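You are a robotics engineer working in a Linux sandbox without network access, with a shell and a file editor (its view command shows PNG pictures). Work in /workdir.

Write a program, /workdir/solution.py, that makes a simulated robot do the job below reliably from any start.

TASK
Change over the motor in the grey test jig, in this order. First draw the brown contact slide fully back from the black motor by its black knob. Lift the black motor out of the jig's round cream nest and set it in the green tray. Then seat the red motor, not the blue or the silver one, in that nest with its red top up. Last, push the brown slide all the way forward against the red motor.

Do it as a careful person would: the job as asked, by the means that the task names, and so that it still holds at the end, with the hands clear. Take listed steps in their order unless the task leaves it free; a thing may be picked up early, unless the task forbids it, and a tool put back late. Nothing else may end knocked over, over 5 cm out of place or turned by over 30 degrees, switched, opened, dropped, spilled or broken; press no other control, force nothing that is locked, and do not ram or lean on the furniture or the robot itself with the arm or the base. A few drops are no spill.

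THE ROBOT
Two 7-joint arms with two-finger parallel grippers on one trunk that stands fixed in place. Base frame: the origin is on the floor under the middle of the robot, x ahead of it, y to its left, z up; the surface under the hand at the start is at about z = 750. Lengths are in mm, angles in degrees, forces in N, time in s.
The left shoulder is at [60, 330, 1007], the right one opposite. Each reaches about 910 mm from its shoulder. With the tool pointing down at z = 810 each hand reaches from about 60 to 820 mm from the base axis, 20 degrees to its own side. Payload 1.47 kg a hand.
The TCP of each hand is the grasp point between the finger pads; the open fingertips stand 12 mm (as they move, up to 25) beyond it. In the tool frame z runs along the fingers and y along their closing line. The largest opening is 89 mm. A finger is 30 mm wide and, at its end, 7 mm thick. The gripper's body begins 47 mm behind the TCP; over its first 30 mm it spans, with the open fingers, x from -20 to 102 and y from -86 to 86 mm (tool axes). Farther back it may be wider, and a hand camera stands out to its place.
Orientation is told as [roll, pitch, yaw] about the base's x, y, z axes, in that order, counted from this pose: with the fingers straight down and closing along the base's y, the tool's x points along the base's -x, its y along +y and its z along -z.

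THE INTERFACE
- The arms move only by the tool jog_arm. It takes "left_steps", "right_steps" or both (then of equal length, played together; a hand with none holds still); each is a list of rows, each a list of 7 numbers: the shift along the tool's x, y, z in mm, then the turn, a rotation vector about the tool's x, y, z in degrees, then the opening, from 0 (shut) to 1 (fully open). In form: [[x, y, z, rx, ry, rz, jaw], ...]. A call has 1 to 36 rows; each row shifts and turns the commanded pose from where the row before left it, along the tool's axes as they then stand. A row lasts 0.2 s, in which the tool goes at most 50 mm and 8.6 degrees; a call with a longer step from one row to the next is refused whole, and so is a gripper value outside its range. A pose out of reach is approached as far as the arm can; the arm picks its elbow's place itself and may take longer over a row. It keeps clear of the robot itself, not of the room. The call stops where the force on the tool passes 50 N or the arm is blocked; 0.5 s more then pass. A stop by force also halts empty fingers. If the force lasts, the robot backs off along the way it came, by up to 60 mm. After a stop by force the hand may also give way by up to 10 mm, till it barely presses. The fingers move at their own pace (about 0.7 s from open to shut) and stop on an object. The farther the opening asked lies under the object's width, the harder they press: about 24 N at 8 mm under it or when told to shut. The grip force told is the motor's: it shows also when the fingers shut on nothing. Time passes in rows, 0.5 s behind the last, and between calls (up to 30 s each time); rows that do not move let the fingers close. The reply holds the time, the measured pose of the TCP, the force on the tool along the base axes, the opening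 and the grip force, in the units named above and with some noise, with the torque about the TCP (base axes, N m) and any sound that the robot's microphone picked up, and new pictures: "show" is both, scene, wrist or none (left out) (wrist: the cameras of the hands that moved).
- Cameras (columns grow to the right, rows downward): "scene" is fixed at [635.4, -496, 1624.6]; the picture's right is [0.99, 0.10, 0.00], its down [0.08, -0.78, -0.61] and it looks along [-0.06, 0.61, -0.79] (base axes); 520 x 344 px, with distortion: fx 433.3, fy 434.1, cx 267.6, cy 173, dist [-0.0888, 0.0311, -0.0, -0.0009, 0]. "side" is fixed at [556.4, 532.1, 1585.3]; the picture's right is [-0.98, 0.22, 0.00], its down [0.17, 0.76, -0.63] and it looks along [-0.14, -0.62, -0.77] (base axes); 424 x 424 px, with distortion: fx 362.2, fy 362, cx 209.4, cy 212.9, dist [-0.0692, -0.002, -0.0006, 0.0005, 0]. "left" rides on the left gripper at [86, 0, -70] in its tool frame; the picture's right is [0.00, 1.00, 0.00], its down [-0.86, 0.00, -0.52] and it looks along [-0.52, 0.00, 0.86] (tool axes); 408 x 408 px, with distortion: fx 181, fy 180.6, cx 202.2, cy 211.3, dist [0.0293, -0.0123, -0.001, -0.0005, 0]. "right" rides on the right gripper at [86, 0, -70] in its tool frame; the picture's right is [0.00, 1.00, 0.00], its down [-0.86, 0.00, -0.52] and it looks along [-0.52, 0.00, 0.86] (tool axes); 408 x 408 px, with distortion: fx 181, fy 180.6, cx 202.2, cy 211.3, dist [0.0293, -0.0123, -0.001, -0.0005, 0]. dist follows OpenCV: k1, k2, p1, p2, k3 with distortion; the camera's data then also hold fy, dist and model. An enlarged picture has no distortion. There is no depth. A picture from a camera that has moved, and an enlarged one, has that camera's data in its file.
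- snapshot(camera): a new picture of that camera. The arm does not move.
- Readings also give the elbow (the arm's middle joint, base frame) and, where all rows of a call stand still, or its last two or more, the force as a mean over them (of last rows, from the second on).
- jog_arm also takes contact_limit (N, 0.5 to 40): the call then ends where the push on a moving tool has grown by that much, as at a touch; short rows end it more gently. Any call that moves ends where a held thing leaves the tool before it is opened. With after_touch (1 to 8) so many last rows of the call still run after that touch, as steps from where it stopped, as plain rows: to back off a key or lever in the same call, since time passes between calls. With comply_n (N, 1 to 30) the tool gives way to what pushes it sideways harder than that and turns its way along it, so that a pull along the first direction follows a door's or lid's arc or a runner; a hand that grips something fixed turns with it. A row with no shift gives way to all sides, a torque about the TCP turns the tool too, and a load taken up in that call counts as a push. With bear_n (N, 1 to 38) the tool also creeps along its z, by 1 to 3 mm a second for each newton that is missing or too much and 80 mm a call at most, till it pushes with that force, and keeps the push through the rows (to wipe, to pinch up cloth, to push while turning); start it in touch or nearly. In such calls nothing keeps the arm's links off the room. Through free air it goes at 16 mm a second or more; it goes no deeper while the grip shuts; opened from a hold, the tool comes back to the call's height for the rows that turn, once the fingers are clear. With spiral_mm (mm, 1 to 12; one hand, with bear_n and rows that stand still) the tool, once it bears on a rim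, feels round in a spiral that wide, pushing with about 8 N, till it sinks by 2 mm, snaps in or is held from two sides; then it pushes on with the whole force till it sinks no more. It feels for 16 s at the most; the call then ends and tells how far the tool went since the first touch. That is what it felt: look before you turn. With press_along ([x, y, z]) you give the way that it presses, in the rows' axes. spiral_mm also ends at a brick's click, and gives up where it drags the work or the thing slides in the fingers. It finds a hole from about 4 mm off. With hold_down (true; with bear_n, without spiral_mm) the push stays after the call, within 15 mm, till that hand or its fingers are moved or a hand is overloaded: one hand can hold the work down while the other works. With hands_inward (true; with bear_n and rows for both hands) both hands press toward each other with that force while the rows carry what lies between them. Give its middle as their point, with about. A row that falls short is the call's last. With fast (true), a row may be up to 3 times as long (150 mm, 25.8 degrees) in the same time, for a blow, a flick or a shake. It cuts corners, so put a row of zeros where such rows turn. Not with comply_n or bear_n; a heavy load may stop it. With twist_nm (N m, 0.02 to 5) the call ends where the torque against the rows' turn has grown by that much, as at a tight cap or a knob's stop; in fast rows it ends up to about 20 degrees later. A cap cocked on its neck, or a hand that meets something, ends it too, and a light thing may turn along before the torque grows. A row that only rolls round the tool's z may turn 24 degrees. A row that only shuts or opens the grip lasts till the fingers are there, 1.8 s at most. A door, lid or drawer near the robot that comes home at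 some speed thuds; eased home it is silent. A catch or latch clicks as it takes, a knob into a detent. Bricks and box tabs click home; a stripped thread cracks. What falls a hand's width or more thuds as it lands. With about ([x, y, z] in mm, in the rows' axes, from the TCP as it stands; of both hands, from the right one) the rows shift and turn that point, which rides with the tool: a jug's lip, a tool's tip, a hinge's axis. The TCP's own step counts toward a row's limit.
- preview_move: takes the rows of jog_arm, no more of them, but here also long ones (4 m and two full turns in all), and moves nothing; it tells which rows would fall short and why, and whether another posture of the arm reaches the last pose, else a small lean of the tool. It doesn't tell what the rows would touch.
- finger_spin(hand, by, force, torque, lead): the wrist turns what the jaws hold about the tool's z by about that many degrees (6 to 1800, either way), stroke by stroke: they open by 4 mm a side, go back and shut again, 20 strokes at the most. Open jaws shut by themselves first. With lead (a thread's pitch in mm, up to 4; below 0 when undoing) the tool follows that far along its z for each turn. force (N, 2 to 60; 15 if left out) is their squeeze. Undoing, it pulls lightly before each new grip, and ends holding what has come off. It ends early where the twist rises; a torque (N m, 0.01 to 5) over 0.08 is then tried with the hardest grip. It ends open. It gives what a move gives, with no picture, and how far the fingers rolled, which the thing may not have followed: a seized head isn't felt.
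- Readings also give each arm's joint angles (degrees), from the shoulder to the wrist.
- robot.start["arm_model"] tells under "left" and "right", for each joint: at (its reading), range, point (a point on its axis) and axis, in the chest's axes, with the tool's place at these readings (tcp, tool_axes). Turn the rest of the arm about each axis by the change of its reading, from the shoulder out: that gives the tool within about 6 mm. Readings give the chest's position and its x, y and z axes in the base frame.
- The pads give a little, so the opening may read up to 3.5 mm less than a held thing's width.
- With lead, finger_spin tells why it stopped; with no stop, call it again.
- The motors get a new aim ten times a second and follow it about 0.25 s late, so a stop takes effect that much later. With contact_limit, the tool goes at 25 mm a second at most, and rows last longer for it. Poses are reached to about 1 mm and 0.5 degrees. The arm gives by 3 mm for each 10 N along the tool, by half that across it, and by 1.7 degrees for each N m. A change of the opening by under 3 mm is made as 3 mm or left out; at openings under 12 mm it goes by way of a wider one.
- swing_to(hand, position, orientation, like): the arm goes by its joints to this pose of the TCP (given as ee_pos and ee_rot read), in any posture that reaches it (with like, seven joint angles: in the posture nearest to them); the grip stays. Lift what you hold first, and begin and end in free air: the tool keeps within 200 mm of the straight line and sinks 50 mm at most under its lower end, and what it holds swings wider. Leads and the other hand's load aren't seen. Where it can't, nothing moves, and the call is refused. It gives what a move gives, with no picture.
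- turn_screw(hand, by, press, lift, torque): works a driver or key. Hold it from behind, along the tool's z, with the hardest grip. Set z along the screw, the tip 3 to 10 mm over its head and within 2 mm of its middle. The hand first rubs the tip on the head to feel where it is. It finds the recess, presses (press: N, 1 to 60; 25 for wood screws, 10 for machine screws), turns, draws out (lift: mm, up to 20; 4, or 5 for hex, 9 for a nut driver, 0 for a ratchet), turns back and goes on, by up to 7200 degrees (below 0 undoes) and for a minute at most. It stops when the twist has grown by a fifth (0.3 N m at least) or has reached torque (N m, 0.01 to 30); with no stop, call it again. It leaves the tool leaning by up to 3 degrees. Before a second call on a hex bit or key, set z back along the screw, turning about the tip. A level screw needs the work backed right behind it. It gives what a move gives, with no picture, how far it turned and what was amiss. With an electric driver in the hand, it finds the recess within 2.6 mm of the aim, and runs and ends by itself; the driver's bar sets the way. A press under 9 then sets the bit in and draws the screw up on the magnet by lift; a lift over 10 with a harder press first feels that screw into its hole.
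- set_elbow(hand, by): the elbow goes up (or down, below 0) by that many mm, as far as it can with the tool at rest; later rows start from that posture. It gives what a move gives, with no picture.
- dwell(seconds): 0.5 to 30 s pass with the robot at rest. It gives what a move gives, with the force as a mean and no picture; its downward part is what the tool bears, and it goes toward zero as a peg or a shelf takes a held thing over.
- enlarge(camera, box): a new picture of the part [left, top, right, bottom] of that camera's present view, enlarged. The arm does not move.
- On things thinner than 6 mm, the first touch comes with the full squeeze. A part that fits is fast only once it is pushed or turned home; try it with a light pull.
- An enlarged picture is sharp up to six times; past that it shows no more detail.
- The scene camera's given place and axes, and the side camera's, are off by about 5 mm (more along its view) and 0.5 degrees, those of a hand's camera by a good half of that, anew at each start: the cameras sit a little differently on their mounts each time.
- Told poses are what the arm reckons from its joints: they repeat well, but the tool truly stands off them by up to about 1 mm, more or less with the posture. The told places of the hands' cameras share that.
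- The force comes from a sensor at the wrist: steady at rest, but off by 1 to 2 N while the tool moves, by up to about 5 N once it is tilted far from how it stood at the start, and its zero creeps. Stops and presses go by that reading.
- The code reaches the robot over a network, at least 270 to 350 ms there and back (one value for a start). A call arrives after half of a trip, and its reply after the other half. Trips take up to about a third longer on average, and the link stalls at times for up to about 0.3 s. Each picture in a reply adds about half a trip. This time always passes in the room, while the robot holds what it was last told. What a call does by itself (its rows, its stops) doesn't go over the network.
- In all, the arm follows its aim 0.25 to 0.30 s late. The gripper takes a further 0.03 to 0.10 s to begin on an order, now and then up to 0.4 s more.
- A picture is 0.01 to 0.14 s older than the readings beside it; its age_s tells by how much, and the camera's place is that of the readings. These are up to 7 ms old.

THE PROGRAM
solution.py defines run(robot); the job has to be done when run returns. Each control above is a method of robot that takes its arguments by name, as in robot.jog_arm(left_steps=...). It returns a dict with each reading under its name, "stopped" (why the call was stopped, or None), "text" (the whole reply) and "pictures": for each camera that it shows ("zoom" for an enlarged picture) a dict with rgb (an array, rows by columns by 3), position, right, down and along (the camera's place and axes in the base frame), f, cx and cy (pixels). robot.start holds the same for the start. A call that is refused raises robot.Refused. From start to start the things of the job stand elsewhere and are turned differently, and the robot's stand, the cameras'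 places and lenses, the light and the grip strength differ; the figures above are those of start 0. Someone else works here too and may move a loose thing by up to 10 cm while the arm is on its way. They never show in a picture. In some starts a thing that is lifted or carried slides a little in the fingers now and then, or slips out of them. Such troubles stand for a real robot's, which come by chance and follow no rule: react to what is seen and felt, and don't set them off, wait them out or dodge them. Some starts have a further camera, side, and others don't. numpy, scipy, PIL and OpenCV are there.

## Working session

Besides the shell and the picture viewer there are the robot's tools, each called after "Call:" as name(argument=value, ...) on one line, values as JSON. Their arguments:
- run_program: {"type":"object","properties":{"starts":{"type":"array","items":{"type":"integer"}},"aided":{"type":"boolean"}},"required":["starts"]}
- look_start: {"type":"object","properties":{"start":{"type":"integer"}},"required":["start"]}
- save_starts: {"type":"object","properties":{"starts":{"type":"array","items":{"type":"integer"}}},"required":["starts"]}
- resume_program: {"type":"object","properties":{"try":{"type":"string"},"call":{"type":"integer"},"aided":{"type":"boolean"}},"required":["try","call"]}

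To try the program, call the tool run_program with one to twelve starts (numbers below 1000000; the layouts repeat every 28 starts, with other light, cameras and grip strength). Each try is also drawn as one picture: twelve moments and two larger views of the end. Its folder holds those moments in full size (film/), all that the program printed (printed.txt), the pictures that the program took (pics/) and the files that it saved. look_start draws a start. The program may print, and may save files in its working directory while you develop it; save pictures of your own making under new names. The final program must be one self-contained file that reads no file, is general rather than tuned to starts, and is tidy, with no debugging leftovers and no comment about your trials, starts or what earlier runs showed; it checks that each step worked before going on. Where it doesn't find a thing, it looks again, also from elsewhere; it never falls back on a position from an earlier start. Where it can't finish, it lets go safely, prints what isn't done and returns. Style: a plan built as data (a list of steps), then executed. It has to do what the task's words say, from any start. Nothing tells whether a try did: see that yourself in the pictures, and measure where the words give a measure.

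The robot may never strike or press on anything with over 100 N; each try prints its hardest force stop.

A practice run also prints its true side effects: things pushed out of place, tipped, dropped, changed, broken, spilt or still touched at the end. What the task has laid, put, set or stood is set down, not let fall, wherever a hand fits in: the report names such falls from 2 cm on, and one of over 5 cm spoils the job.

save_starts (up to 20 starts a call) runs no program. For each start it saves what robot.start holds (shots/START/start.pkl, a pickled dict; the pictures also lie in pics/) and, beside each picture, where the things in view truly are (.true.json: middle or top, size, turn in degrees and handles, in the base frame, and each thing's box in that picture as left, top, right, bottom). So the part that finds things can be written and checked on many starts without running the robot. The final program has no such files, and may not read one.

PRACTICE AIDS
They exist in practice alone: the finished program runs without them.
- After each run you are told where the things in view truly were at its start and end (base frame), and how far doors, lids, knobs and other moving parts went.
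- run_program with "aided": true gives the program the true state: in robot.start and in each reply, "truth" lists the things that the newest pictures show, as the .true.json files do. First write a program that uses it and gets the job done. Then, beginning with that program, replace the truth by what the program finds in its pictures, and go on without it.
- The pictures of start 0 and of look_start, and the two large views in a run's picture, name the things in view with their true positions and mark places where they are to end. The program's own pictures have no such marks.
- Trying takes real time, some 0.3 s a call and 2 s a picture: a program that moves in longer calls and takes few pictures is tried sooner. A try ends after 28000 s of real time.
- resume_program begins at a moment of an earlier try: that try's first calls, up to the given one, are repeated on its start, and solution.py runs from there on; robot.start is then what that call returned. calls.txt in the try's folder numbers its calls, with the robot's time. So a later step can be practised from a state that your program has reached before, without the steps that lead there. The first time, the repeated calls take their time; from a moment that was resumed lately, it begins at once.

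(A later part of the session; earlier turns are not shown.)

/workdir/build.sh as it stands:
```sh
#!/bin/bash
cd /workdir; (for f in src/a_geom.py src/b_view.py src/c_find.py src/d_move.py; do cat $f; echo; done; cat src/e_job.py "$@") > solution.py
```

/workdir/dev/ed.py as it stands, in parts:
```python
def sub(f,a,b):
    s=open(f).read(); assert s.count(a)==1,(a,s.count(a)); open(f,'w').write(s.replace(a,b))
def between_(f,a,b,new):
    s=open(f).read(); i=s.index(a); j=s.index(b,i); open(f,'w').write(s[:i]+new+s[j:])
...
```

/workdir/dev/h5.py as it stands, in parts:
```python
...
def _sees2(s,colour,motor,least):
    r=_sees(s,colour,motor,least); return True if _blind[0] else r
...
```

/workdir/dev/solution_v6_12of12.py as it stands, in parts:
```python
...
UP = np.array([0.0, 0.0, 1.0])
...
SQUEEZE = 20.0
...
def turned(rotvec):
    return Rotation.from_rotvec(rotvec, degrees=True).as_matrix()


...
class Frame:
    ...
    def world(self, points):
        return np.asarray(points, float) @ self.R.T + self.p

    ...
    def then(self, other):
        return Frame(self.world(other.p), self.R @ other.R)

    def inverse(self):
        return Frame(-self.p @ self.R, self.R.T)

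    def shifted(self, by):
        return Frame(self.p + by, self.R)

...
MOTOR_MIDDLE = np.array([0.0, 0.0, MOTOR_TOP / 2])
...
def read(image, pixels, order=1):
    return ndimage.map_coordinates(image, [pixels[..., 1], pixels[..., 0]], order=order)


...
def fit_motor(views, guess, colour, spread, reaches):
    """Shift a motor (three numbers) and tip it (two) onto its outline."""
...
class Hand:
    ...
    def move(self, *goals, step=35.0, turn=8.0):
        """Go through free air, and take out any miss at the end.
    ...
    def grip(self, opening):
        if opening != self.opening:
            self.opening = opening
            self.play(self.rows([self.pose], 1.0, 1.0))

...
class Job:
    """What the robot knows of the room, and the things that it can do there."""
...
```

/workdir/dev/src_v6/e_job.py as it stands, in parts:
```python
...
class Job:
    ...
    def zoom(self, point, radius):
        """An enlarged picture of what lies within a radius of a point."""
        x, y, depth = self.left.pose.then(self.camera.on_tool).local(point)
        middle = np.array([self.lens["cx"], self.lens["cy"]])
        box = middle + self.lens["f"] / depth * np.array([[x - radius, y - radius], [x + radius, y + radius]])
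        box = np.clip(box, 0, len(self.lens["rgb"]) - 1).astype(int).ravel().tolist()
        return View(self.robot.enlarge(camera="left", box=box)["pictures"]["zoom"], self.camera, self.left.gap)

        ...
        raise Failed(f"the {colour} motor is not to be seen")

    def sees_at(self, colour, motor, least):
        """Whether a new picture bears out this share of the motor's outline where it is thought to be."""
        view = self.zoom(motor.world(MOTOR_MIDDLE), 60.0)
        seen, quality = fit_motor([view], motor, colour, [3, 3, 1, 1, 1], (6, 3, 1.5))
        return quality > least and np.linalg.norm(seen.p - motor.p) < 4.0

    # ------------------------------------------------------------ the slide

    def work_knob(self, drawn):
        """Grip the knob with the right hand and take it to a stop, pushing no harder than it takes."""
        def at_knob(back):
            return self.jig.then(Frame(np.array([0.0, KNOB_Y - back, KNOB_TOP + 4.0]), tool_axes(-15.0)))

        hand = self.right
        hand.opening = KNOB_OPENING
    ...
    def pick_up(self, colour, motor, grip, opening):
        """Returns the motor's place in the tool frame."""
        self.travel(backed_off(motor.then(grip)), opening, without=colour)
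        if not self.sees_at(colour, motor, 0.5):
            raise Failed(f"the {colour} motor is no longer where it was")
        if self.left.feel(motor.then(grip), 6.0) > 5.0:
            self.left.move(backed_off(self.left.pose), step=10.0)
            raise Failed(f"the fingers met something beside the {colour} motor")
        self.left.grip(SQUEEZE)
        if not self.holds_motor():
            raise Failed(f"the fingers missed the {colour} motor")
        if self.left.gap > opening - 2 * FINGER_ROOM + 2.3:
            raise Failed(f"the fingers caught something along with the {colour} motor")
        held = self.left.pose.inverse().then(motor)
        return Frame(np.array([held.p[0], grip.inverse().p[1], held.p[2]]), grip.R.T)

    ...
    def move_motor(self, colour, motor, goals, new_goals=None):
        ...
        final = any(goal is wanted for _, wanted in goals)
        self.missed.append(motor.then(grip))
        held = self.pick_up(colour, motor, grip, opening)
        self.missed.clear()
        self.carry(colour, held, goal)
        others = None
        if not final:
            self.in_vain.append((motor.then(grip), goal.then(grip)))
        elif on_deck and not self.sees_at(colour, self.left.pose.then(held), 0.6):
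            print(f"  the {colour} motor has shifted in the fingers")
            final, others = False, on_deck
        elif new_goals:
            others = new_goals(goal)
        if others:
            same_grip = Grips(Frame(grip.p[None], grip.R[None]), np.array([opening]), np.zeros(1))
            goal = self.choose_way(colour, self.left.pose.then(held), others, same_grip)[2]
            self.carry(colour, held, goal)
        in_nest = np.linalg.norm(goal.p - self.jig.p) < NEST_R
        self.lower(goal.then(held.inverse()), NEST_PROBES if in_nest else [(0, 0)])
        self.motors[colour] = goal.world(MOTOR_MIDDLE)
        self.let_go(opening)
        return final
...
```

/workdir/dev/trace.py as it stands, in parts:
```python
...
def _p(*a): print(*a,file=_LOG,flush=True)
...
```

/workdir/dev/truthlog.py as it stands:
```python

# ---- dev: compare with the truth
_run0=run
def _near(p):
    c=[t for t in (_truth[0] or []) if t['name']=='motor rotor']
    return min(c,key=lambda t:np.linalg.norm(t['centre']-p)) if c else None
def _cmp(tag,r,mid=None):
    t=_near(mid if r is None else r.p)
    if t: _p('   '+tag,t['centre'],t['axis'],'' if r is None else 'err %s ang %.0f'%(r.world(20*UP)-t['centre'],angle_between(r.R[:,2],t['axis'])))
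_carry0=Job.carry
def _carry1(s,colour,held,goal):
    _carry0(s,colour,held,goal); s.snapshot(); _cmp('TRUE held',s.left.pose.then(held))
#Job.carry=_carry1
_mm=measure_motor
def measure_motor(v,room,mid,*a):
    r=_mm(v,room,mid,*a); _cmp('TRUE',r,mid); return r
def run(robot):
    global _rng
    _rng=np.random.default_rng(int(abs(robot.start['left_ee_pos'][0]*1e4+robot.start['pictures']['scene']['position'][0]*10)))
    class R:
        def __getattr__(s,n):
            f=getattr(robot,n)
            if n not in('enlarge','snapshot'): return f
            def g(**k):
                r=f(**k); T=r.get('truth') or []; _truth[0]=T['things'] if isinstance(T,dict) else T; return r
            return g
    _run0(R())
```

```bash
cd /workdir && python - <<'E'
exec(open('dev/ed.py').read())
between_(E,"    def sees_at(self","    # ------------------------------------------------------------ the slide",
'''    def is_still_there(self, colour, motor):
        view = self.zoom(motor.world(MOTOR_MIDDLE), 60.0)
        seen, quality = fit_motor([view], motor, colour, [3, 3, 1, 1, 1], (6, 3, 1.5))
        return quality > 0.5 and np.linalg.norm(seen.p - motor.p) < 4.0

    def sag_in_hand(self, colour, held):
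        """How far the held motor has slid down in the fingers, or None where it has turned in them."""
        motor = self.left.pose.then(held)
        view = self.zoom(motor.world(MOTOR_MIDDLE), 60.0)
        seen, quality = fit_motor([view], motor, colour, [2, 2, 6, 5, 5], (8, 6, 3, 1.5, 1.5))
        *aside, sag = motor.p - seen.p
        if quality < 0.62 or np.hypot(*aside) > 4.0 or sag < -5.0:
            return None
        return sag if sag > 3.0 else 0.0

''')
sub(E,"if not self.sees_at(colour, motor, 0.5):","if not self.is_still_there(colour, motor):")
sub(E,'''        elif on_deck and not self.sees_at(colour, self.left.pose.then(held), 0.6):
            print(f"  the {colour} motor has shifted in the fingers")
            final, others = False, on_deck
        elif new_goals:
            others = new_goals(goal)
''','''        elif (sag := self.sag_in_hand(colour, held)) is None and on_deck:
            print(f"  the {colour} motor has turned in the fingers")
            final, others = False, on_deck
        else:
            if sag:
                print(f"  the {colour} motor has slid down {sag:.0f} mm in the fingers")
                held = held.shifted(-sag * UP @ self.left.pose.R)
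            others = new_goals and new_goals(goal)
''')
E
grep -n "def is_still_there" -B3 -A22 src/e_job.py; grep -n "def move_motor" -A42 src/e_job.py; cat src/d_move.py
```

```text
123-                return motor
124-        raise Failed(f"the {colour} motor is not to be seen")
125-
126:    def is_still_there(self, colour, motor):
127-        view = self.zoom(motor.world(MOTOR_MIDDLE), 60.0)
128-        seen, quality = fit_motor([view], motor, colour, [3, 3, 1, 1, 1], (6, 3, 1.5))
129-        return quality > 0.5 and np.linalg.norm(seen.p - motor.p) < 4.0
130-
131-    def sag_in_hand(self, colour, held):
132-        """How far the held motor has slid down in the fingers, or None where it has turned in them."""
133-        motor = self.left.pose.then(held)
134-        view = self.zoom(motor.world(MOTOR_MIDDLE), 60.0)
135-        seen, quality = fit_motor([view], motor, colour, [2, 2, 6, 5, 5], (8, 6, 3, 1.5, 1.5))
136-        *aside, sag = motor.p - seen.p
137-        if quality < 0.62 or np.hypot(*aside) > 4.0 or sag < -5.0:
138-            return None
139-        return sag if sag > 3.0 else 0.0
140-
141-    # ------------------------------------------------------------ the slide
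142-
143-    def work_knob(self, drawn):
144-        """Grip the knob with the right hand and take it to a stop, pushing no harder than it takes."""
145-        def at_knob(back):
146-            return self.jig.then(Frame(np.array([0.0, KNOB_Y - back, KNOB_TOP + 4.0]), tool_axes(-15.0)))
147-
148-        hand = self.right
256:    def move_motor(self, colour, motor, goals, new_goals=None):
257-        """Move a motor to one of the goals, or else to where it can be gripped anew; True for a goal.
258-
259-        new_goals(goal) is asked just before it is set down, and tells others if that one no longer serves.
260-        """
261-        if tilt_of(motor) < 5.0:
262-            motor = tipped_to(motor, 0.0)
263-        on_deck = regrip_goals(self.jig, motor)
264-        grip, opening, goal = self.choose_way(colour, motor, goals + on_deck, self.grips)
265-        final = any(goal is wanted for _, wanted in goals)
266-        self.missed.append(motor.then(grip))
267-        held = self.pick_up(colour, motor, grip, opening)
268-        self.missed.clear()
269-        self.carry(colour, held, goal)
270-        others = None
271-        if not final:
272-            self.in_vain.append((motor.then(grip), goal.then(grip)))
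273-        elif (sag := self.sag_in_hand(colour, held)) is None and on_deck:
274-            print(f"  the {colour} motor has turned in the fingers")
275-            final, others = False, on_deck
276-        else:
277-            if sag:
278-                print(f"  the {colour} motor has slid down {sag:.0f} mm in the fingers")
279-                held = held.shifted(-sag * UP @ self.left.pose.R)
280-            others = new_goals and new_goals(goal)
281-        if others:
282-            same_grip = Grips(Frame(grip.p[None], grip.R[None]), np.array([opening]), np.zeros(1))
283-            goal = self.choose_way(colour, self.left.pose.then(held), others, same_grip)[2]
284-            self.carry(colour, held, goal)
285-        in_nest = np.linalg.norm(goal.p - self.jig.p) < NEST_R
286-        self.lower(goal.then(held.inverse()), NEST_PROBES if in_nest else [(0, 0)])
287-        self.motors[colour] = goal.world(MOTOR_MIDDLE)
288-        self.let_go(opening)
289-        return final
290-
291-    def tray_goals_if_moved(self, goal):
292-        tray = measure_tray(self.snapshot())
293-        if tray is None or inside_tray(tray, goal) > 3.0:
294-            return None
295-        self.tray = tray
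296-        return tray_goals(tray)
297-
298-    def put_in_tray(self, colour):

# ---------------------------------------------------------------- moving

class Hand:
    """One arm with its gripper."""

    def __init__(self, robot, side):
        self.robot, self.side = robot, side
        self.opening = FULL_GAP
        self.guard = {}
        self.note(robot.start)

    def note(self, reply):
        turn = Rotation.from_euler("xyz", reply[f"{self.side}_ee_rot"], degrees=True)
        self.pose = Frame(np.array(reply[f"{self.side}_ee_pos"], float), turn.as_matrix() @ tool_axes(0.0))
        self.gap = reply[f"{self.side}_finger_gap"]
        self.twists = np.abs(reply[f"{self.side}_joint angles"])[[2, 4]]  # of the upper arm and the forearm

    def rows(self, goals, step, turn):
        poses = [self.pose]
        for goal in goals:
            poses += between(poses[-1], goal, step, turn)
        steps = [before.inverse().then(after) for before, after in zip(poses, poses[1:])]
        return [np.r_[s.p, Rotation.from_matrix(s.R).as_rotvec(degrees=True), self.opening / FULL_GAP].tolist()
                for s in steps]

    def play(self, rows, **options):
        """Returns why the arm stopped early, or None."""
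        for first in range(0, len(rows), 36):
            reply = self.robot.jog_arm(**{f"{self.side}_steps": rows[first:first + 36]}, **options)
            self.note(reply)
            if reply["stopped"]:
                return reply["stopped"]
        return None

    def move(self, *goals, step=35.0, turn=8.0):
        """Go through free air, and take out any miss at the end.

        A hand that has once met something there goes by touch from then on.
        """
        end = goals[-1]
        for way, slack in ((goals, 4.0), ([end], 10.0)):
            stopped = self.play(self.rows([*way, end], step, turn), **self.guard)
            if stopped and "force" in stopped:
                self.guard = {"contact_limit": 15.0}
            if stopped:
                raise Failed(f"a move ended early: {stopped}")
            if np.linalg.norm(end.p - self.pose.p) < slack and turn_between(self.pose.R, end.R) < 0.6 * slack:
                return
        raise FellShort(f"the {self.side} hand did not get where it was sent")

    def feel(self, goal, force, step=4.0):
        """Go slowly toward a pose, till the push has grown by this force; returns the way left."""
        self.play(self.rows([goal, goal], step, 2.0), contact_limit=force)
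        return float(np.linalg.norm(goal.p - self.pose.p))

    def grip(self, opening):
        if opening != self.opening:
            self.opening = opening
            self.play(self.rows([self.pose], 1.0, 1.0))

    def raise_elbow(self):
        """With its elbow on top, the arm has least cause to wind itself up."""
        if self.twists[0] > 15.0:
            with suppress(self.robot.Refused):
                self.note(self.robot.set_elbow(hand=self.side, by=300.0))

    def is_wound_up(self):
        return self.twists.max() > 90.0

    def swing(self, goal, joints):
        angles = Rotation.from_matrix(goal.R @ tool_axes(0.0).T).as_euler("xyz", degrees=True)
        self.note(self.robot.swing_to(hand=self.side, position=goal.p.tolist(), orientation=angles.tolist(),
                                      like=joints))

    def can_reach(self, *goals):
        for coarse in (1.0, 2.0, 4.0):
            rows = self.rows(goals, 80.0 * coarse, 20.0 * coarse)
            if len(rows) <= 36:
                return "fall short" not in self.robot.preview_move(**{f"{self.side}_steps": rows})["text"]
        return False


class Room:
    """What stands about the jig, for keeping the left hand and its load clear of it."""

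    def __init__(self, jig, drawn, motors, tray=None):
        slide = (-16.0, 16.0, BLOCK_Y - 17.5 - drawn, BLOCK_Y + 17.5 - drawn, BLOCK_TOP)
        pins = (-6.0, 6.0, BLOCK_Y - drawn, -MOTOR_R - drawn, PINS[:, 2].max())
        posts = [DIAL, (0.0, 0.0, RING_R, RING_TOP), (0.0, KNOB_Y - drawn, KNOB_R, KNOB_TOP)]
        posts += [(x, y, MOTOR_R + 4.0, z + 25.0) for x, y, z in map(jig.local, motors)]
        self.jig = jig
        self.rim = tray.world(TRAY_EDGE) if tray else np.zeros((0, 3))
        self.blocks = np.array([(*box, 0.0) for box in (DECK, RAIL, DISPLAY, slide, pins, *LOW_STOCK)]
                               + [(x, x, y, y, top, radius) for x, y, radius, top in posts])

    def beside(self, points):
        """How far each point is beside each block, and the blocks' tops."""
        x, y, _ = self.jig.local(points).reshape(-1, 3).T[..., None]
        x0, x1, y0, y1, top, radius = self.blocks.T
        out = np.array([np.maximum(x0 - x, x - x1), np.maximum(y0 - y, y - y1)])
        return np.hypot(*np.maximum(out, 0.0)) + np.minimum(out.max(0), 0.0) - radius, top + self.jig.p[2]

    def level(self, points, margin=MOTOR_R / 2):
        """The height of what is under each point, or within a margin of it."""
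        beside, tops = self.beside(points)
        return np.where(beside < margin, tops, BENCH_Z).max(1).reshape(np.shape(points)[:-1])

    def headroom(self, points):
        """How far the points stay from the jig's cable and from the other things too tall to pass over."""
        local = self.jig.local(points)
        least = min(np.maximum(low - local, local - high).max(1).min() for low, high in KEEP_OUT)
        for start, run in zip(CABLE, np.diff(CABLE, axis=0)):
            share = np.clip((local - start) @ run / (run @ run), 0.0, 1.0)
            least = min(least, np.linalg.norm(local - start - share[:, None] * run, axis=1).min() - CABLE_R)
        return least

    def clearance(self, points):
        beside, tops = self.beside(points)
        return min(np.maximum(beside, points[:, 2:] - tops).min(), points[:, 2].min() - BENCH_Z,
                   self.headroom(points))

    def raised(self, pose, points, margin):
        """The pose lifted till these points of the tool pass over everything, tray rims too."""
        points = pose.world(points)
        level = np.maximum(self.level(points, margin), BENCH_Z + TRAY_RIM)
        return pose.shifted(max((level + margin - points[:, 2]).max(), 0.0) * UP)

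    def route(self, start, goal, points, margin):
        """Poses from over start to over goal, as low as the margin allows, or None."""
        aside = self.jig.R[:, 1]
        detours = [[], *([start.shifted(by * aside), goal.shifted(by * aside)] for by in (30.0, 80.0)),
                   [Frame(self.jig.world(SPARE_SPOT + 100.0 * UP), easy_axes(self.jig.p))]]
        at_ends = min(self.headroom(self.raised(end, points, margin).world(points)) for end in (start, goal))
        allowed = min(margin / 2, max(at_ends, -6.0), self.headroom(start.world(points))) - 2.0
        for stops in detours:
            poses = [start]
            for stop in [*stops, goal]:
                poses += between(poses[-1], stop, 1.3 * margin, min(0.5 * margin, 7.0))
            heights = ndimage.maximum_filter1d([self.raised(pose, points, margin).p[2] for pose in poses], 3)
            poses = [pose.shifted((z - pose.p[2]) * UP) for pose, z in zip(poses, heights)]
            clear = [self.headroom(pose.world(points)) > allowed for pose in poses]
            if all(clear[1:]):
                return poses if clear[0] else poses[1:]
        return None

    def viewpoints(self, point, distance):
        """Poses that aim the fingers at a point from about this distance: the widest clear roll of the hand."""
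        def is_clear(pose):
            return strain(pose, point) < np.inf and self.clearance(pose.world(hand_points(FULL_GAP))) > VIEW_MARGIN

        runs = [[]]
        for back, aside in product((0.0, 25.0, 50.0, 100.0), (0.0, 30.0)):
            aim = point + aside * self.jig.R[:, 1]
            poses = [backed_off(Frame(aim, easy_axes(point) @ turned(roll * UP)), distance + back)
                     for roll in range(-90, 91, 15)]
            runs += [list(run) for clear, run in groupby(poses, is_clear) if clear]
            if max(map(len, runs)) > len(poses) / 3:
                break
        return max(runs, key=len)


def easy_axes(place):
    """How the left hand best stands at a place: camera ahead, and leaning out the more the farther it is."""
    out = (place - SHOULDER) * [1, 1, 0]
    lean = np.clip((np.linalg.norm(out) - 500.0) / 5.0, 0.0, 42.0)
    return tool_axes(azimuth(out) + 180.0, lean_toward(azimuth(out), lean))


def strain(tools, place):
    """How far poses of the left hand are turned from the easy one at a place; infinite out of reach."""
    fingers = tools.R[..., 2]
    to_wrist = tools.p - WRIST_LENGTH * fingers - SHOULDER
    along = (to_wrist * fingers).sum(-1)
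    across = np.linalg.norm(np.cross(to_wrist, fingers), axis=-1) - WRIST_OFFSET
    turn = turn_between(tools.R, easy_axes(place))
    return np.where((np.hypot(along, across) < ARM_LENGTH) & (fingers[..., 2] < -0.5) & (turn < 160.0),
                    turn, np.inf)


# ---------------------------------------------------------------- choosing a grip

@dataclass
class Grips:
    """Ways to hold a motor: tool poses in the motor's frame, their openings, and what speaks against each."""
    tools: Frame
    openings: np.ndarray
    costs: np.ndarray

    def tool(self, index):
        return Frame(self.tools.p[index], self.tools.R[index])


def pinches(tool, width, points):
    """Whether the fingers meet any of these points as they shut on a thing so wide."""
    x, y, z = tool.local(points).T
    out = np.abs(y) - width / 2
    return ((np.abs(x) < 16.0) & (out > -1.0) & (out < FINGER_ROOM + 12.0) & (z < fingertip(width))).any()


def all_grips():
    """All round the motor: the grips across its can, those by its two ends, and askew ones for tight places."""
    kinds = [(Frame(np.array([-back, 0.0, height]), tool_axes(0.0, lean_toward(0.0, lean))), 2 * MOTOR_R, cost)
             for lean, height, back, cost in SIDE_GRIPS]
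    kinds += [(Frame(np.array([-17.0, aside, SHAFT_TOP / 2]), tool_axes(90.0, lean_toward(0.0, 90.0))),
               SHAFT_TOP, END_GRIP_COST + abs(aside)) for aside in (0.0, -6.0, 6.0)]
    kinds += [(backed_off(Frame(MOTOR_R * UP, tool_axes(roll, lean_toward(0.0, lean))), 17.0),
               np.hypot(2 * MOTOR_R, MOTOR_TOP), ASKEW_GRIP_COST + 200.0 * abs(np.sin(np.radians(2 * roll))))
              for roll, lean in product(range(0, 180, 15), range(45, 136, 15))]
    leads = np.vstack(np.linspace(MOTOR_LEADS[:4], MOTOR_LEADS[4:], 12))
    rows = []
    for (tool, width, cost), spin, flip in product(kinds, np.arange(0.0, 360.0, 7.5), (0.0, 180.0)):
        tool = level_frame(np.zeros(3), spin).then(tool).then(level_frame(np.zeros(3), flip))
        rows.append((tool.p, tool.R, width + 2 * FINGER_ROOM, cost + PINCH_COST * pinches(tool, width, leads)))
    places, axes, openings, costs = map(np.array, zip(*rows))
    return Grips(Frame(places, axes), openings, costs)


def backed_off(tool, by=APPROACH):
    return tool.shifted(-by * tool.R[:, 2])


def ways_to_move(room, motor, goals, grips):
    """The (grip, opening, goal) that take a motor to one of the (cost, goal) without a collision, best first."""
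    def hand_at(at, index, back=0.0):
        return backed_off(at.then(grips.tool(index)), back).world(hand_points(grips.openings[index]))

    def is_clear(at, index):
        return all(room.clearance(hand_at(at, index, back)) > 2.5 for back in (0.0, APPROACH))

    picks = strain(motor.then(grips.tools), motor.p)
    for index in np.flatnonzero(picks < np.inf):
        depth = max(BENCH_Z + TRAY_RIM - hand_at(motor, index)[:, 2].min(), 0.0)
        on_rim = pinches(motor.then(grips.tool(index)), grips.openings[index] - 2 * FINGER_ROOM, room.rim)
        picks[index] += LOW_GRIP_COST * depth + PINCH_COST * on_rim if is_clear(motor, index) else np.inf
    usable = np.flatnonzero(picks < np.inf)
    tools = grips.tool(usable)
    costs = np.array([cost + grips.costs[usable] + np.hypot(picks[usable], strain(goal.then(tools), goal.p))
                      for cost, goal in goals])
    for cell in np.argsort(costs, axis=None)[:(costs < np.inf).sum()]:
        goal, index = goals[cell // len(usable)][1], usable[cell % len(usable)]
        if is_clear(goal, index):
            yield grips.tool(index), grips.openings[index], goal


def inside_tray(tray, motor):
    """How far the motor and its leads stay inside the tray's rim."""
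    return TRAY_HALF.min() - TRAY_WALL - np.abs(tray.local(motor.world(MOTOR_POINTS))[:, :2]).max()


def tray_goals(tray):
    """Places for a motor to stand in the tray; the nearer the middle, the better."""
    goals = [(2.0 * np.linalg.norm(spot), tray.then(level_frame(spot + TRAY_FLOOR * UP, yaw)))
             for spot in plan_grid(0.0, 60.0, 15.0).reshape(-1, 3) for yaw in range(0, 360, 15)]
    return [(cost, goal) for cost, goal in goals if inside_tray(tray, goal) > 10.0]


def tilt_of(motor):
    return angle_between(motor.R[:, 2], UP)


def tipped_to(motor, tilt):
    """The motor tipped about its middle, till its axis is at this angle from upright."""
    return motor.turned_about(motor.world(MOTOR_MIDDLE), lean_toward(azimuth(motor.R[:, 2]), tilt_of(motor) - tilt))


def regrip_goals(jig, motor):
    """Places on the jig's deck to take a new grip: standing, or else lying, best with its top toward the robot."""
    spot = jig.world(SPARE_SPOT)
    goals = [(STAND_ON_DECK_COST, level_frame(spot, yaw)) for yaw in range(0, 360, 15)]
    axis = motor.R[:, 2]
    if axis[2] > 0.9:
        return goals if np.linalg.norm(motor.p - spot) > MOTOR_R else []
    for turn in range(-180, 180, 15):
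        axes = turned((azimuth(SHOULDER - spot) + turn - azimuth(axis)) * UP) @ tipped_to(motor, 90.0).R
        cost = LAY_ON_DECK_COST + abs(turn) + 10.0 * max(abs(turn) - 60.0, 0.0)
        goals.append((cost, Frame(spot + MOTOR_R * UP - axes @ MOTOR_MIDDLE, axes)))
    return goals
```

```bash
cd /workdir && sed -n 130,400p src/a_geom.py
```

```text
def turned(rotvec):
    return Rotation.from_rotvec(rotvec, degrees=True).as_matrix()


def angle_between(a, b):
    return float(np.degrees(np.arccos(np.clip(unit(a) @ unit(b), -1.0, 1.0))))


def turn_between(axes, other):
    return np.degrees(np.arccos(np.clip(((axes * other).sum((-2, -1)) - 1.0) / 2, -1.0, 1.0)))


@dataclass(frozen=True)
class Frame:
    """A place p with axes R (columns)."""
    p: np.ndarray
    R: np.ndarray

    def world(self, points):
        return np.asarray(points, float) @ self.R.T + self.p

    def local(self, points):
        return (np.asarray(points, float) - self.p) @ self.R

    def then(self, other):
        return Frame(self.world(other.p), self.R @ other.R)

    def inverse(self):
        return Frame(-self.p @ self.R, self.R.T)

    def shifted(self, by):
        return Frame(self.p + by, self.R)

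    def turned_about(self, point, rotvec):
        turn = turned(rotvec)
        return Frame(point + turn @ (self.p - point), turn @ self.R)


def level_frame(place, yaw):
    return Frame(np.asarray(place, float), turned(yaw * UP))


def alike(pose, other):
    return np.linalg.norm(pose.p - other.p) < 12.0 and turn_between(pose.R, other.R) < 20.0


def lathe(*profile, n=48):
    """Points of a round body about z, from (radius, height) pairs."""
    a = np.linspace(0.0, 2.0 * np.pi, n, endpoint=False)
    return np.vstack([np.c_[r * np.cos(a), r * np.sin(a), np.full(n, z)] for r, z in profile])


def corners(low, high):
    return np.array([[x, y, z] for x in (low[0], high[0]) for y in (low[1], high[1])
                     for z in (low[2], high[2])], float)


def loft(*sections):
    """Corner points of rectangles (x0, x1, y0, y1, z), four in turn for each."""
    return np.array([[[x0, y0, z], [x1, y0, z], [x1, y1, z], [x0, y1, z]]
                     for x0, x1, y0, y1, z in sections], float)


def along_edges(rectangles, count):
    return np.linspace(rectangles, np.roll(rectangles, 1, axis=1), count).reshape(-1, 3)


def fingertip(gap):
    """How far the fingertips stand beyond the TCP; the fingers swing on 55 mm links."""
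    return float(np.sqrt(55.0 ** 2 - (gap / 2 - 9.0) ** 2) - 30.0)


def hand_parts(gap):
    """The convex parts of a hand in its tool frame: fingers, links and body first."""
    g, t = gap / 2, fingertip(gap)
    finger = loft((-15, 15, g, g + 7, t), (-15, 15, g, g + 11, t - 22), (-15, 15, g, g + 17, t - 46))
    link = loft((-15, 15, g + 4, g + 24, t - 44), (-17, 17, g + 6, g + 40, t - 66),
                (-17, 17, 15, 55, -95))
    body = loft((-22, 22, -42, 42, -47), (-35, 35, -55, 55, -75))
    camera = loft((70, 102, -16, 16, -60), (60, 116, -16, 16, -98), (30, 50, -16, 16, -140))
    wrist = loft((-35, 35, -55, 55, -75), (-42, 42, -46, 46, -150), (-50, 50, -50, 50, -300))
    plug = loft((-68, -35, -24, 24, -100), (-68, -35, -24, 24, -150))
    mirror = np.array([1.0, -1.0, 1.0])
    return [finger, finger * mirror, link, link * mirror, body, camera, wrist, plug]


@lru_cache(maxsize=None)
def hand_points(gap):
    """Points all over a hand's skin, closest on the fingers."""
    points = []
    for i, part in enumerate(hand_parts(gap)):
        for near, far in zip(part, part[1:]):
            rings = np.linspace(near, far, 2 + int(abs(far[0, 2] - near[0, 2]) / (5 if i < 2 else 14)))
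            points.append(along_edges(rings, 7))
    return np.vstack(points)


def tool_axes(yaw, lean=(0.0, 0.0, 0.0)):
    """Fingers down and turned by yaw, then leant by a level rotation vector."""
    return turned(lean) @ turned(yaw * UP) @ np.diag([-1.0, 1.0, -1.0])


def lean_toward(direction, angle):
    """The lean that points the fingers toward a level direction."""
    return angle * np.cross(heading(direction), UP)


def yaw_and_lean(axes):
    """The inverse of tool_axes; the yaw is counted the way the wrist can turn."""
    pivot = np.cross(-UP, axes[:, 2])
    lean = pivot / max(np.linalg.norm(pivot), 1e-9) * angle_between(-UP, axes[:, 2])
    return (azimuth(-turned(-lean) @ axes[:, 0]) + 45.0) % 360.0 - 45.0, lean


def between(start, goal, step, turn):
    """Tool poses from after start up to goal, at most step and turn apart."""
    (yaw0, lean0), (yaw1, lean1) = yaw_and_lean(start.R), yaw_and_lean(goal.R)
    sweep = 1.1 * np.hypot(yaw1 - yaw0, np.linalg.norm(lean1 - lean0))
    count = int(max(np.linalg.norm(goal.p - start.p) / step, sweep / turn)) + 1
    return [Frame(start.p + t * (goal.p - start.p),
                  tool_axes(yaw0 + t * (yaw1 - yaw0), lean0 + t * (lean1 - lean0)))
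            for t in np.arange(1, count + 1) / count]


MOTOR_BODY = lathe((MOTOR_R - 0.3, 0.0), (MOTOR_R, STATOR_TOP), (MOTOR_R, CAP_EDGE), (MOTOR_R - 1.7, MOTOR_TOP))
MOTOR_CAP = lathe((MOTOR_R, CAP_FOOT), (MOTOR_R, CAP_EDGE), (MOTOR_R - 1.7, MOTOR_TOP))
MOTOR_SHAFT = lathe((3.0, MOTOR_TOP), (3.0, SHAFT_TOP), n=8)
MOTOR_LEADS = np.array([[x, side * y, z] for x, y in ((MOTOR_R, 4.0), (LEAD_REACH, 11.0))
                        for side in (-1, 1) for z in (LEAD_HEIGHT - 3.0, LEAD_HEIGHT + 2.0)])
MOTOR_MIDDLE = np.array([0.0, 0.0, MOTOR_TOP / 2])
MOTOR_POINTS = np.vstack([lathe((MOTOR_R, 0.0), (8.0, 0.0), (MOTOR_R, MOTOR_TOP), n=16), MOTOR_SHAFT,
                          *np.linspace(MOTOR_LEADS[:4], MOTOR_LEADS[4:], 6)])
BLOCK = corners((-16.0, BLOCK_Y - 17.5, 3.0), (16.0, BLOCK_Y + 17.5, BLOCK_TOP))
RING = lathe((RING_R, DECK_LEVEL), (RING_R, RING_TOP))
KNOB = lathe((KNOB_R, BLOCK_TOP), (KNOB_R, KNOB_TOP), n=24) + [0.0, KNOB_Y, 0.0]
PINS = corners((-6.0, -32.0, 5.0), (6.0, -MOTOR_R, 11.0))
TRAY_EDGE = along_edges(loft(*[(-x, x, -y, y, TRAY_RIM) for x, y in (TRAY_HALF + 2.0, TRAY_HALF - 6.0)]), 40)

LEFT_REST = Frame(np.array([400.0, 240.0, 1000.0]), tool_axes(160.0))
RIGHT_REST = Frame(np.array([330.0, -380.0, 1050.0]), tool_axes(-40.0))
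```

```bash
cd /workdir && python - <<'E'
exec(open('dev/ed.py').read())
between_(E,"    def sag_in_hand(self","    # ------------------------------------------------------------ the slide",
'''    def find_in_hand(self, colour, held):
        """The held motor's place in the tool frame after any slide downward, or None where it has turned."""
        motor = self.left.pose.then(held)
        view = self.zoom(motor.world(MOTOR_MIDDLE), 60.0)
        seen, quality = fit_motor([view], motor, colour, [2, 2, 6, 5, 5], (8, 6, 3, 1.5, 1.5))
        *aside, sag = motor.p - seen.p
        if quality < 0.62 or np.hypot(*aside) > 4.0 or sag < -5.0:
            print(f"  the {colour} motor does not sit straight in the fingers")
            return None
        if sag < 3.0:
            return held
        print(f"  the {colour} motor has slid down {sag:.0f} mm in the fingers")
        return self.left.pose.inverse().then(motor.shifted(-sag * UP))

''')
between_(E,"        elif (sag := self.sag_in_hand","        if others:",'''        elif now_held := self.find_in_hand(colour, held):
            held, others = now_held, new_goals and new_goals(goal)
        elif on_deck:
            final, others = False, on_deck
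''')
E
grep -n "def move_motor" -A32 src/e_job.py; cat dev/h5.py; cat dev/trace.py
```

```text
260:    def move_motor(self, colour, motor, goals, new_goals=None):
261-        """Move a motor to one of the goals, or else to where it can be gripped anew; True for a goal.
262-
263-        new_goals(goal) is asked just before it is set down, and tells others if that one no longer serves.
264-        """
265-        if tilt_of(motor) < 5.0:
266-            motor = tipped_to(motor, 0.0)
267-        on_deck = regrip_goals(self.jig, motor)
268-        grip, opening, goal = self.choose_way(colour, motor, goals + on_deck, self.grips)
269-        final = any(goal is wanted for _, wanted in goals)
270-        self.missed.append(motor.then(grip))
271-        held = self.pick_up(colour, motor, grip, opening)
272-        self.missed.clear()
273-        self.carry(colour, held, goal)
274-        others = None
275-        if not final:
276-            self.in_vain.append((motor.then(grip), goal.then(grip)))
277-        elif now_held := self.find_in_hand(colour, held):
278-            held, others = now_held, new_goals and new_goals(goal)
279-        elif on_deck:
280-            final, others = False, on_deck
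281-        if others:
282-            same_grip = Grips(Frame(grip.p[None], grip.R[None]), np.array([opening]), np.zeros(1))
283-            goal = self.choose_way(colour, self.left.pose.then(held), others, same_grip)[2]
284-            self.carry(colour, held, goal)
285-        in_nest = np.linalg.norm(goal.p - self.jig.p) < NEST_R
286-        self.lower(goal.then(held.inverse()), NEST_PROBES if in_nest else [(0, 0)])
287-        self.motors[colour] = goal.world(MOTOR_MIDDLE)
288-        self.let_go(opening)
289-        return final
290-
291-    def tray_goals_if_moved(self, goal):
292-        tray = measure_tray(self.snapshot())

# ---- practice harness: swivels the motor in the fingers on purpose
_todo={'black':1,'red':1}; _rng=None; _blind=[False]
_pick=Job.pick_up; _sees=Job.sees_at; _lower=Job.lower
def _pick2(s,colour,motor,grip,opening):
    held=_pick(s,colour,motor,grip,opening)
    if not _todo[colour]: return held
    _todo[colour]-=1; h=s.left; P=h.pose
    if colour=='black':
        out=unit(P.R[:,2]*[1,1,0]); h.play(h.rows([P.shifted(1.*UP),P.shifted(12*out+4*UP),P.shifted(26*out+3*UP),P.shifted(38*out+0*UP)],2.,2.),contact_limit=25.)
        _blind[0]=BLIND
    else:
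        h.grip(opening); h.move(backed_off(P,20))
        opts=[P.turned_about(motor.world(24*UP),a*P.R[:,1]).shifted(3*UP) for a in (50,-50)]
        Q=max(opts,key=lambda q:s.room('red').clearance(q.world(hand_points(opening)))-100*(strain(q,q.p)==np.inf)+_rng.uniform(0,2))
        h.move(Q.shifted(20*UP)); h.feel(Q,6.); h.grip(SQUEEZE)
    _p('PRACTICE SWIVEL',colour,h.gap); return held
def _sees2(s,colour,motor,least):
    r=_sees(s,colour,motor,least); return True if _blind[0] else r
def _lower2(s,place,probes):
    if _blind[0]:
        _blind[0]=False
        for i in range(20):
            q=place.turned_about(place.p,_rng.uniform(-50,50)*UP)
            if strain(q,q.p)<np.inf and s.room('black').clearance(q.world(hand_points(49.6)))>3 and s.left.can_reach(q): place=q; break
    return _lower(s,place,probes)
Job.pick_up=_pick2; Job.sees_at=_sees2; Job.lower=_lower2


# ---- dev trace
import pickle as _pk
np.set_printoptions(precision=1,suppress=True,linewidth=200)
_LOG=open('trace.txt','w')
def _p(*a): print(*a,file=_LOG,flush=True)
def _d(v):
    if isinstance(v,Frame):
        if v.p.ndim>1: return '..'
        return '<%s z>%.0f/%.1f x>%.0f>'%(v.p,azimuth(v.R[:,2]),angle_between(v.R[:,2],UP),azimuth(v.R[:,0]))
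    if isinstance(v,(tuple,)): return '('+' '.join(map(_d,v))+')'
    if isinstance(v,(float,np.floating)): return '%.2f'%v
    if isinstance(v,(str,bool,int,np.ndarray,type(None))): return str(v)[:110]
    return '..'
def _wrap(owner,name,pre=False):
    f=owner[name] if isinstance(owner,dict) else getattr(owner,name)
    def g(*a,**k):
        if pre: _p('>',name,_d(a))
        try: r=f(*a,**k)
        except Exception as e: _p(name,'raised',repr(e)[:200]); raise
        h=a[0]
        _p(name,'' if pre else _d(a),'->',_d(r),('at '+_d(h.pose)+' gap %s F %s t %s'%(h.gap,h._f,h._t)) if isinstance(h,Hand) else '')
        return r
    if isinstance(owner,dict): owner[name]=g
    else: setattr(owner,name,g)
_note=Hand.note
def _n(s,r):
    _note(s,r); s._f=r[s.side+'_force']; s._t=r['clock']; s._j=r[s.side+'_joint angles']
    if r.get('stopped') and 'as was asked' not in r['stopped']: _p('STOP',s.side,r['stopped'],_d(s.pose),s._j)
Hand.note=_n
for _m in ('feel','grip','can_reach'): _wrap(Hand,_m)
for _m in ('pick_up','carry'): _wrap(Job,_m,True)
for _m in ('choose_way',): _wrap(Job,_m)
for _m in ('fit_jig','fit_slide','measure_tray','measure_motor'): _wrap(globals(),_m)
_cnt=[0]; _truth=[None]
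def _keep(name):
    f=globals()[name]
    def g(views,*a):
        _cnt[0]+=1; vs=views if isinstance(views,list) else [views]
        pk=lambda x:('F',x.p,x.R) if isinstance(x,Frame) else ('Room',x.jig.p,x.jig.R,x.blocks) if isinstance(x,Room) else x if isinstance(x,(str,np.ndarray,float,tuple)) else None
        _pk.dump(dict(pics=[v._pic for v in vs],gaps=[v._gap for v in vs],on_tool=pk(vs[0].camera.on_tool),error=vs[0].camera.error,args=[pk(x) for x in a],truth=_truth[0]),open('k%02d_%s.pkl'%(_cnt[0],name),'wb'))
        _p('k%02d'%_cnt[0],name)
        return f(views,*a)
    globals()[name]=g
_vi=View.__init__
def _v(s,pic,cam,gap): _vi(s,pic,cam,gap); s._pic=pic; s._gap=gap
View.__init__=_v
for _m in ('measure_motor','spot_motors','measure_tray','fit_jig','fit_slide'): _keep(_m)
_play=Hand.play; _J=[]
def _pl(s,rows,**k):
    a=(s.pose.p,s.pose.R,s._j); r=_play(s,rows,**k)
    _J.append((s.side,*a,rows,s.pose.p,s.pose.R,s._j,r)); _pk.dump((s.robot.start.get('arm_model'),_J),open('jogs.pkl','wb')); return r
Hand.play=_pl
_fm=fit_motor
def fit_motor(views,guess,colour,spread,reaches):
    r=_fm(views,guess,colour,spread,reaches)
    if len(reaches)==3: _p('SEES',colour,'q=%d%%'%(100*r[1]),'d=%d/10'%(10*np.linalg.norm(r[0].p-guess.p)))
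    return r
```

```bash
cd /workdir && python - <<'E'
s=open('dev/h5.py').read()
s=s.replace("_sees=Job.sees_at","_sees=Job.find_in_hand").replace("def _sees2(s,colour,motor,least):\n    r=_sees(s,colour,motor,least); return True if _blind[0] else r","def _sees2(s,colour,held):\n    r=_sees(s,colour,held); return held if _blind[0] else r").replace("Job.sees_at=_sees2","Job.find_in_hand=_sees2")
open('dev/h5.py','w').write(s)
s=open('dev/trace.py').read()
s=s.replace("    if len(reaches)==3: _p('SEES'","    if reaches[0]==8: _p('SEES in hand',colour,'q=%d%%'%(100*r[1]),r[0].p-guess.p)\n    if len(reaches)==3: _p('SEES'")
open('dev/trace.py','w').write(s)
E
./build.sh dev/trace.py dev/truthlog.py && python -c "import solution" && rm -f trace.txt
```

```text
(no output)
```

Call:
run_program(starts=[30012,31021], aided=true)

```text
start 30012: the program ran to its end; ended at 249 s after 110 calls; force stops 0; side effects: none; picture: runs/034_start30012/film.png
truly, at the start (base frame, mm): run test jig contact slide middle [615.0, -80.0, 815.0], slid to 36.0 (shut 0.0, open 36.0); nutless brushless motor middle [596.0, -30.0, 802.0], turned -90.0 degrees; tested motor tray top [850.0, 45.0, 754.0], turned 1.0 degrees; nutless brushless motor middle [466.0, 135.0, 758.0], turned -96.0 degrees; run test jig nest top [615.0, -30.0, 797.0], turned -90.0 degrees; run test jig throttle dial middle [510.0, -190.0, 798.0], turned to 0.0 degrees (shut 0.0, open 150.0); motor rotor middle [485.0, 133.0, 774.0], turned to 0.0 degrees (shut 0.0, open 360.0); motor rotor middle [615.0, -30.0, 817.0], turned to 0.0 degrees (shut 0.0, open 360.0); clip lead middle [412.0, -370.0, 725.0]; clip lead middle [421.0, -382.0, 726.0]; untested motor tray middle [510.0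, 162.0, 757.0], turned -90.0 degrees; clip lead middle [432.0, -397.0, 729.0]; motor rotor middle [574.0, 129.0, 774.0], turned to 0.0 degrees (shut 0.0, open 360.0); motor rotor middle [572.0, 192.0, 774.0], turned to 0.0 degrees (shut 0.0, open 360.0); nutless brushless motor middle [555.0, 127.0, 758.0], turned -85.0 degrees; nutless brushless motor middle [553.0, 192.0, 758.0], turned -91.0 degrees
truly, at the end (base frame, mm): run test jig contact slide middle [615.0, -80.0, 815.0], slid to 36.0 (shut 0.0, open 36.0); nutless brushless motor middle [830.0, 43.0, 759.0], turned -76.0 degrees; tested motor tray top [850.0, 45.0, 754.0], turned 1.0 degrees; nutless brushless motor middle [596.0, -31.0, 802.0], turned -86.0 degrees; run test jig nest top [615.0, -30.0, 797.0], turned -90.0 degrees; untested motor tray middle [510.0, 162.0, 757.0], turned -90.0 degrees; motor rotor middle [572.0, 192.0, 774.0], turned to -0.0 degrees (shut 0.0, open 360.0); nutless brushless motor middle [553.0, 192.0, 758.0], turned -91.0 degrees; motor rotor middle [574.0, 129.0, 774.0], turned to -0.0 degrees (shut 0.0, open 360.0); nutless brushless motor middle [555.0, 127.0, 758.0], turned -85.0 degrees; motor tray pack middle [558.0, 400.0, 715.0], turned -90.0 degrees; clip lead middle [412.0, -370.0, 725.0]; clip lead middle [421.0, -382.0, 726.0]; clip lead middle [432.0, -397.0, 729.0]; run test jig throttle dial middle [510.0, -190.0, 798.0], turned to 0.0 degrees (shut 0.0, open 150.0); motor rotor middle [615.0, -30.0, 817.0], turned to 1.2 degrees (shut 0.0, open 360.0)
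truly, parts that move: run test jig contact slide slides from 0 (shut) to 36 (open) mm: 36 at the start, -0 to 36 on the way, 36 at the end; run test jig throttle dial turns from 0 (shut) to 150 (open) degrees: 0 at the start, 0 to 0 on the way, 0 at the end; motor rotor turns from 0 (shut) to 360 (open) degrees: 0 at the start, 0 to 0 on the way, 0 at the end; motor rotor turns from 0 (shut) to 360 (open) degrees: 0 at the start, 0 to 1.2 on the way, 1.2 at the end; motor rotor turns from 0 (shut) to 360 (open) degrees: 0 at the start, 0 to 0 on the way, -0 at the end; motor rotor turns from 0 (shut) to 360 (open) degrees: 0 at the start, 0 to 0 on the way, -0 at the end; motor rotor turns from 0 (shut) to 360 (open) degrees: 0.2 at the start, 0.2 to 0.2 on the way, 0.2 at the end; motor rotor turns from 0 (shut) to 360 (open) degrees: 0.2 at the start, 0.2 to 0.2 on the way, 0.2 at the end
Done: find the jig
Done: draw the slide back
Done: set the black motor in the green tray
Done: seat the red motor in the nest
Done: push the slide forward
Done: take the hands clear

start 31021: the program ran to its end; ended at 297 s after 125 calls; force stops 0; side effects: none; picture: runs/034_start31021/film.png
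truly, at the start (base frame, mm): run test jig contact slide middle [565.0, -80.0, 815.0], slid to 36.0 (shut 0.0, open 36.0); nutless brushless motor middle [546.0, -30.0, 802.0], turned -90.0 degrees; tested motor tray top [817.0, -18.0, 754.0], turned -96.0 degrees; nutless brushless motor middle [416.0, 135.0, 758.0], turned -96.0 degrees; run test jig nest top [565.0, -30.0, 797.0], turned -90.0 degrees; run test jig throttle dial middle [460.0, -190.0, 798.0], turned to 0.0 degrees (shut 0.0, open 150.0); motor rotor middle [435.0, 133.0, 774.0], turned to 0.0 degrees (shut 0.0, open 360.0); motor rotor middle [565.0, -30.0, 817.0], turned to 0.0 degrees (shut 0.0, open 360.0); motor rotor middle [524.0, 129.0, 774.0], turned to 0.0 degrees (shut 0.0, open 360.0); spare test lead middle [767.0, -260.0, 1117.0], turned -90.0 degrees; untested motor tray middle [460.0, 162.0, 757.0], turned -90.0 degrees; spare test lead middle [767.0, -290.0, 1107.0], turned -90.0 degrees; motor rotor middle [522.0, 192.0, 774.0], turned to 0.0 degrees (shut 0.0, open 360.0); nutless brushless motor middle [505.0, 127.0, 758.0], turned -85.0 degrees; spare test lead middle [767.0, -320.0, 1097.0], turned -90.0 degrees; clip lead middle [362.0, -370.0, 725.0]
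truly, at the end (base frame, mm): run test jig contact slide middle [565.0, -80.0, 815.0], slid to 36.0 (shut 0.0, open 36.0); nutless brushless motor middle [796.0, -17.0, 759.0], turned -82.0 degrees; tested motor tray top [817.0, -18.0, 754.0], turned -96.0 degrees; nutless brushless motor middle [547.0, -30.0, 802.0], turned -90.0 degrees; run test jig nest top [565.0, -30.0, 797.0], turned -90.0 degrees; motor rotor middle [522.0, 192.0, 774.0], turned to 0.0 degrees (shut 0.0, open 360.0); untested motor tray middle [460.0, 162.0, 757.0], turned -90.0 degrees; nutless brushless motor middle [503.0, 192.0, 758.0], turned -91.0 degrees; motor rotor middle [524.0, 129.0, 774.0], turned to -0.0 degrees (shut 0.0, open 360.0); nutless brushless motor middle [505.0, 127.0, 758.0], turned -85.0 degrees; motor tray pack middle [508.0, 400.0, 715.0], turned -90.0 degrees; clip lead middle [382.0, -397.0, 729.0]; clip lead middle [371.0, -382.0, 726.0]; clip lead middle [362.0, -370.0, 725.0]; run test jig throttle dial middle [460.0, -190.0, 798.0], turned to 0.0 degrees (shut 0.0, open 150.0); motor rotor middle [566.0, -31.0, 817.0], turned to -0.6 degrees (shut 0.0, open 360.0)
truly, parts that move: run test jig contact slide slides from 0 (shut) to 36 (open) mm: 36 at the start, -0 to 36 on the way, 36 at the end; run test jig throttle dial turns from 0 (shut) to 150 (open) degrees: 0 at the start, 0 to 0 on the way, 0 at the end; motor rotor turns from 0 (shut) to 360 (open) degrees: 0 at the start, 0 to 0 on the way, -0 at the end; motor rotor turns from 0 (shut) to 360 (open) degrees: 0 at the start, -0.4 to 0 on the way, -0.4 at the end; motor rotor turns from 0 (shut) to 360 (open) degrees: 0 at the start, 0 to 0 on the way, -0 at the end; motor rotor turns from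 0 (shut) to 360 (open) degrees: 0 at the start, 0 to 0 on the way, 0 at the end; motor rotor turns from 0 (shut) to 360 (open) degrees: 1 at the start, 1 to 1 on the way, 1 at the end; motor rotor turns from 0 (shut) to 360 (open) degrees: 1 at the start, 1 to 1 on the way, 1 at the end
Done: find the jig
Done: draw the slide back
Done: set the black motor in the green tray
  a move ended early: stopped in row 8 (left hand): the held thing left the tool; the commanded pose is now the measured one
Done: seat the red motor in the nest
Done: push the slide forward
Done: take the hands clear
```

```bash
cd /workdir && cat dev/b0.py dev/truthlog.py | head -40; cat > dev/h6.py <<'E'

# ---- practice harness: the motor is held lower than the program thinks
_pick=Job.pick_up
def _pick3(s,colour,motor,grip,opening):
    held=_pick(s,colour,motor,grip,opening); h=s.left; P=h.pose
    by=np.random.default_rng().uniform(4,10)
    h.grip(opening); h.move(P.shifted(by*UP)); h.grip(SQUEEZE); print('PRACTICE SLIDE',colour,round(by,1))
    return held
Job.pick_up=_pick3
E
./build.sh dev/trace.py dev/truthlog.py dev/h6.py
```

```text
BLIND=False

# ---- dev: compare with the truth
_run0=run
def _near(p):
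    c=[t for t in (_truth[0] or []) if t['name']=='motor rotor']
    return min(c,key=lambda t:np.linalg.norm(t['centre']-p)) if c else None
def _cmp(tag,r,mid=None):
    t=_near(mid if r is None else r.p)
    if t: _p('   '+tag,t['centre'],t['axis'],'' if r is None else 'err %s ang %.0f'%(r.world(20*UP)-t['centre'],angle_between(r.R[:,2],t['axis'])))
_carry0=Job.carry
def _carry1(s,colour,held,goal):
    _carry0(s,colour,held,goal); s.snapshot(); _cmp('TRUE held',s.left.pose.then(held))
#Job.carry=_carry1
_mm=measure_motor
def measure_motor(v,room,mid,*a):
    r=_mm(v,room,mid,*a); _cmp('TRUE',r,mid); return r
def run(robot):
    global _rng
    _rng=np.random.default_rng(int(abs(robot.start['left_ee_pos'][0]*1e4+robot.start['pictures']['scene']['position'][0]*10)))
    class R:
        def __getattr__(s,n):
            f=getattr(robot,n)
            if n not in('enlarge','snapshot'): return f
            def g(**k):
                r=f(**k); T=r.get('truth') or []; _truth[0]=T['things'] if isinstance(T,dict) else T; return r
            return g
    _run0(R())
```

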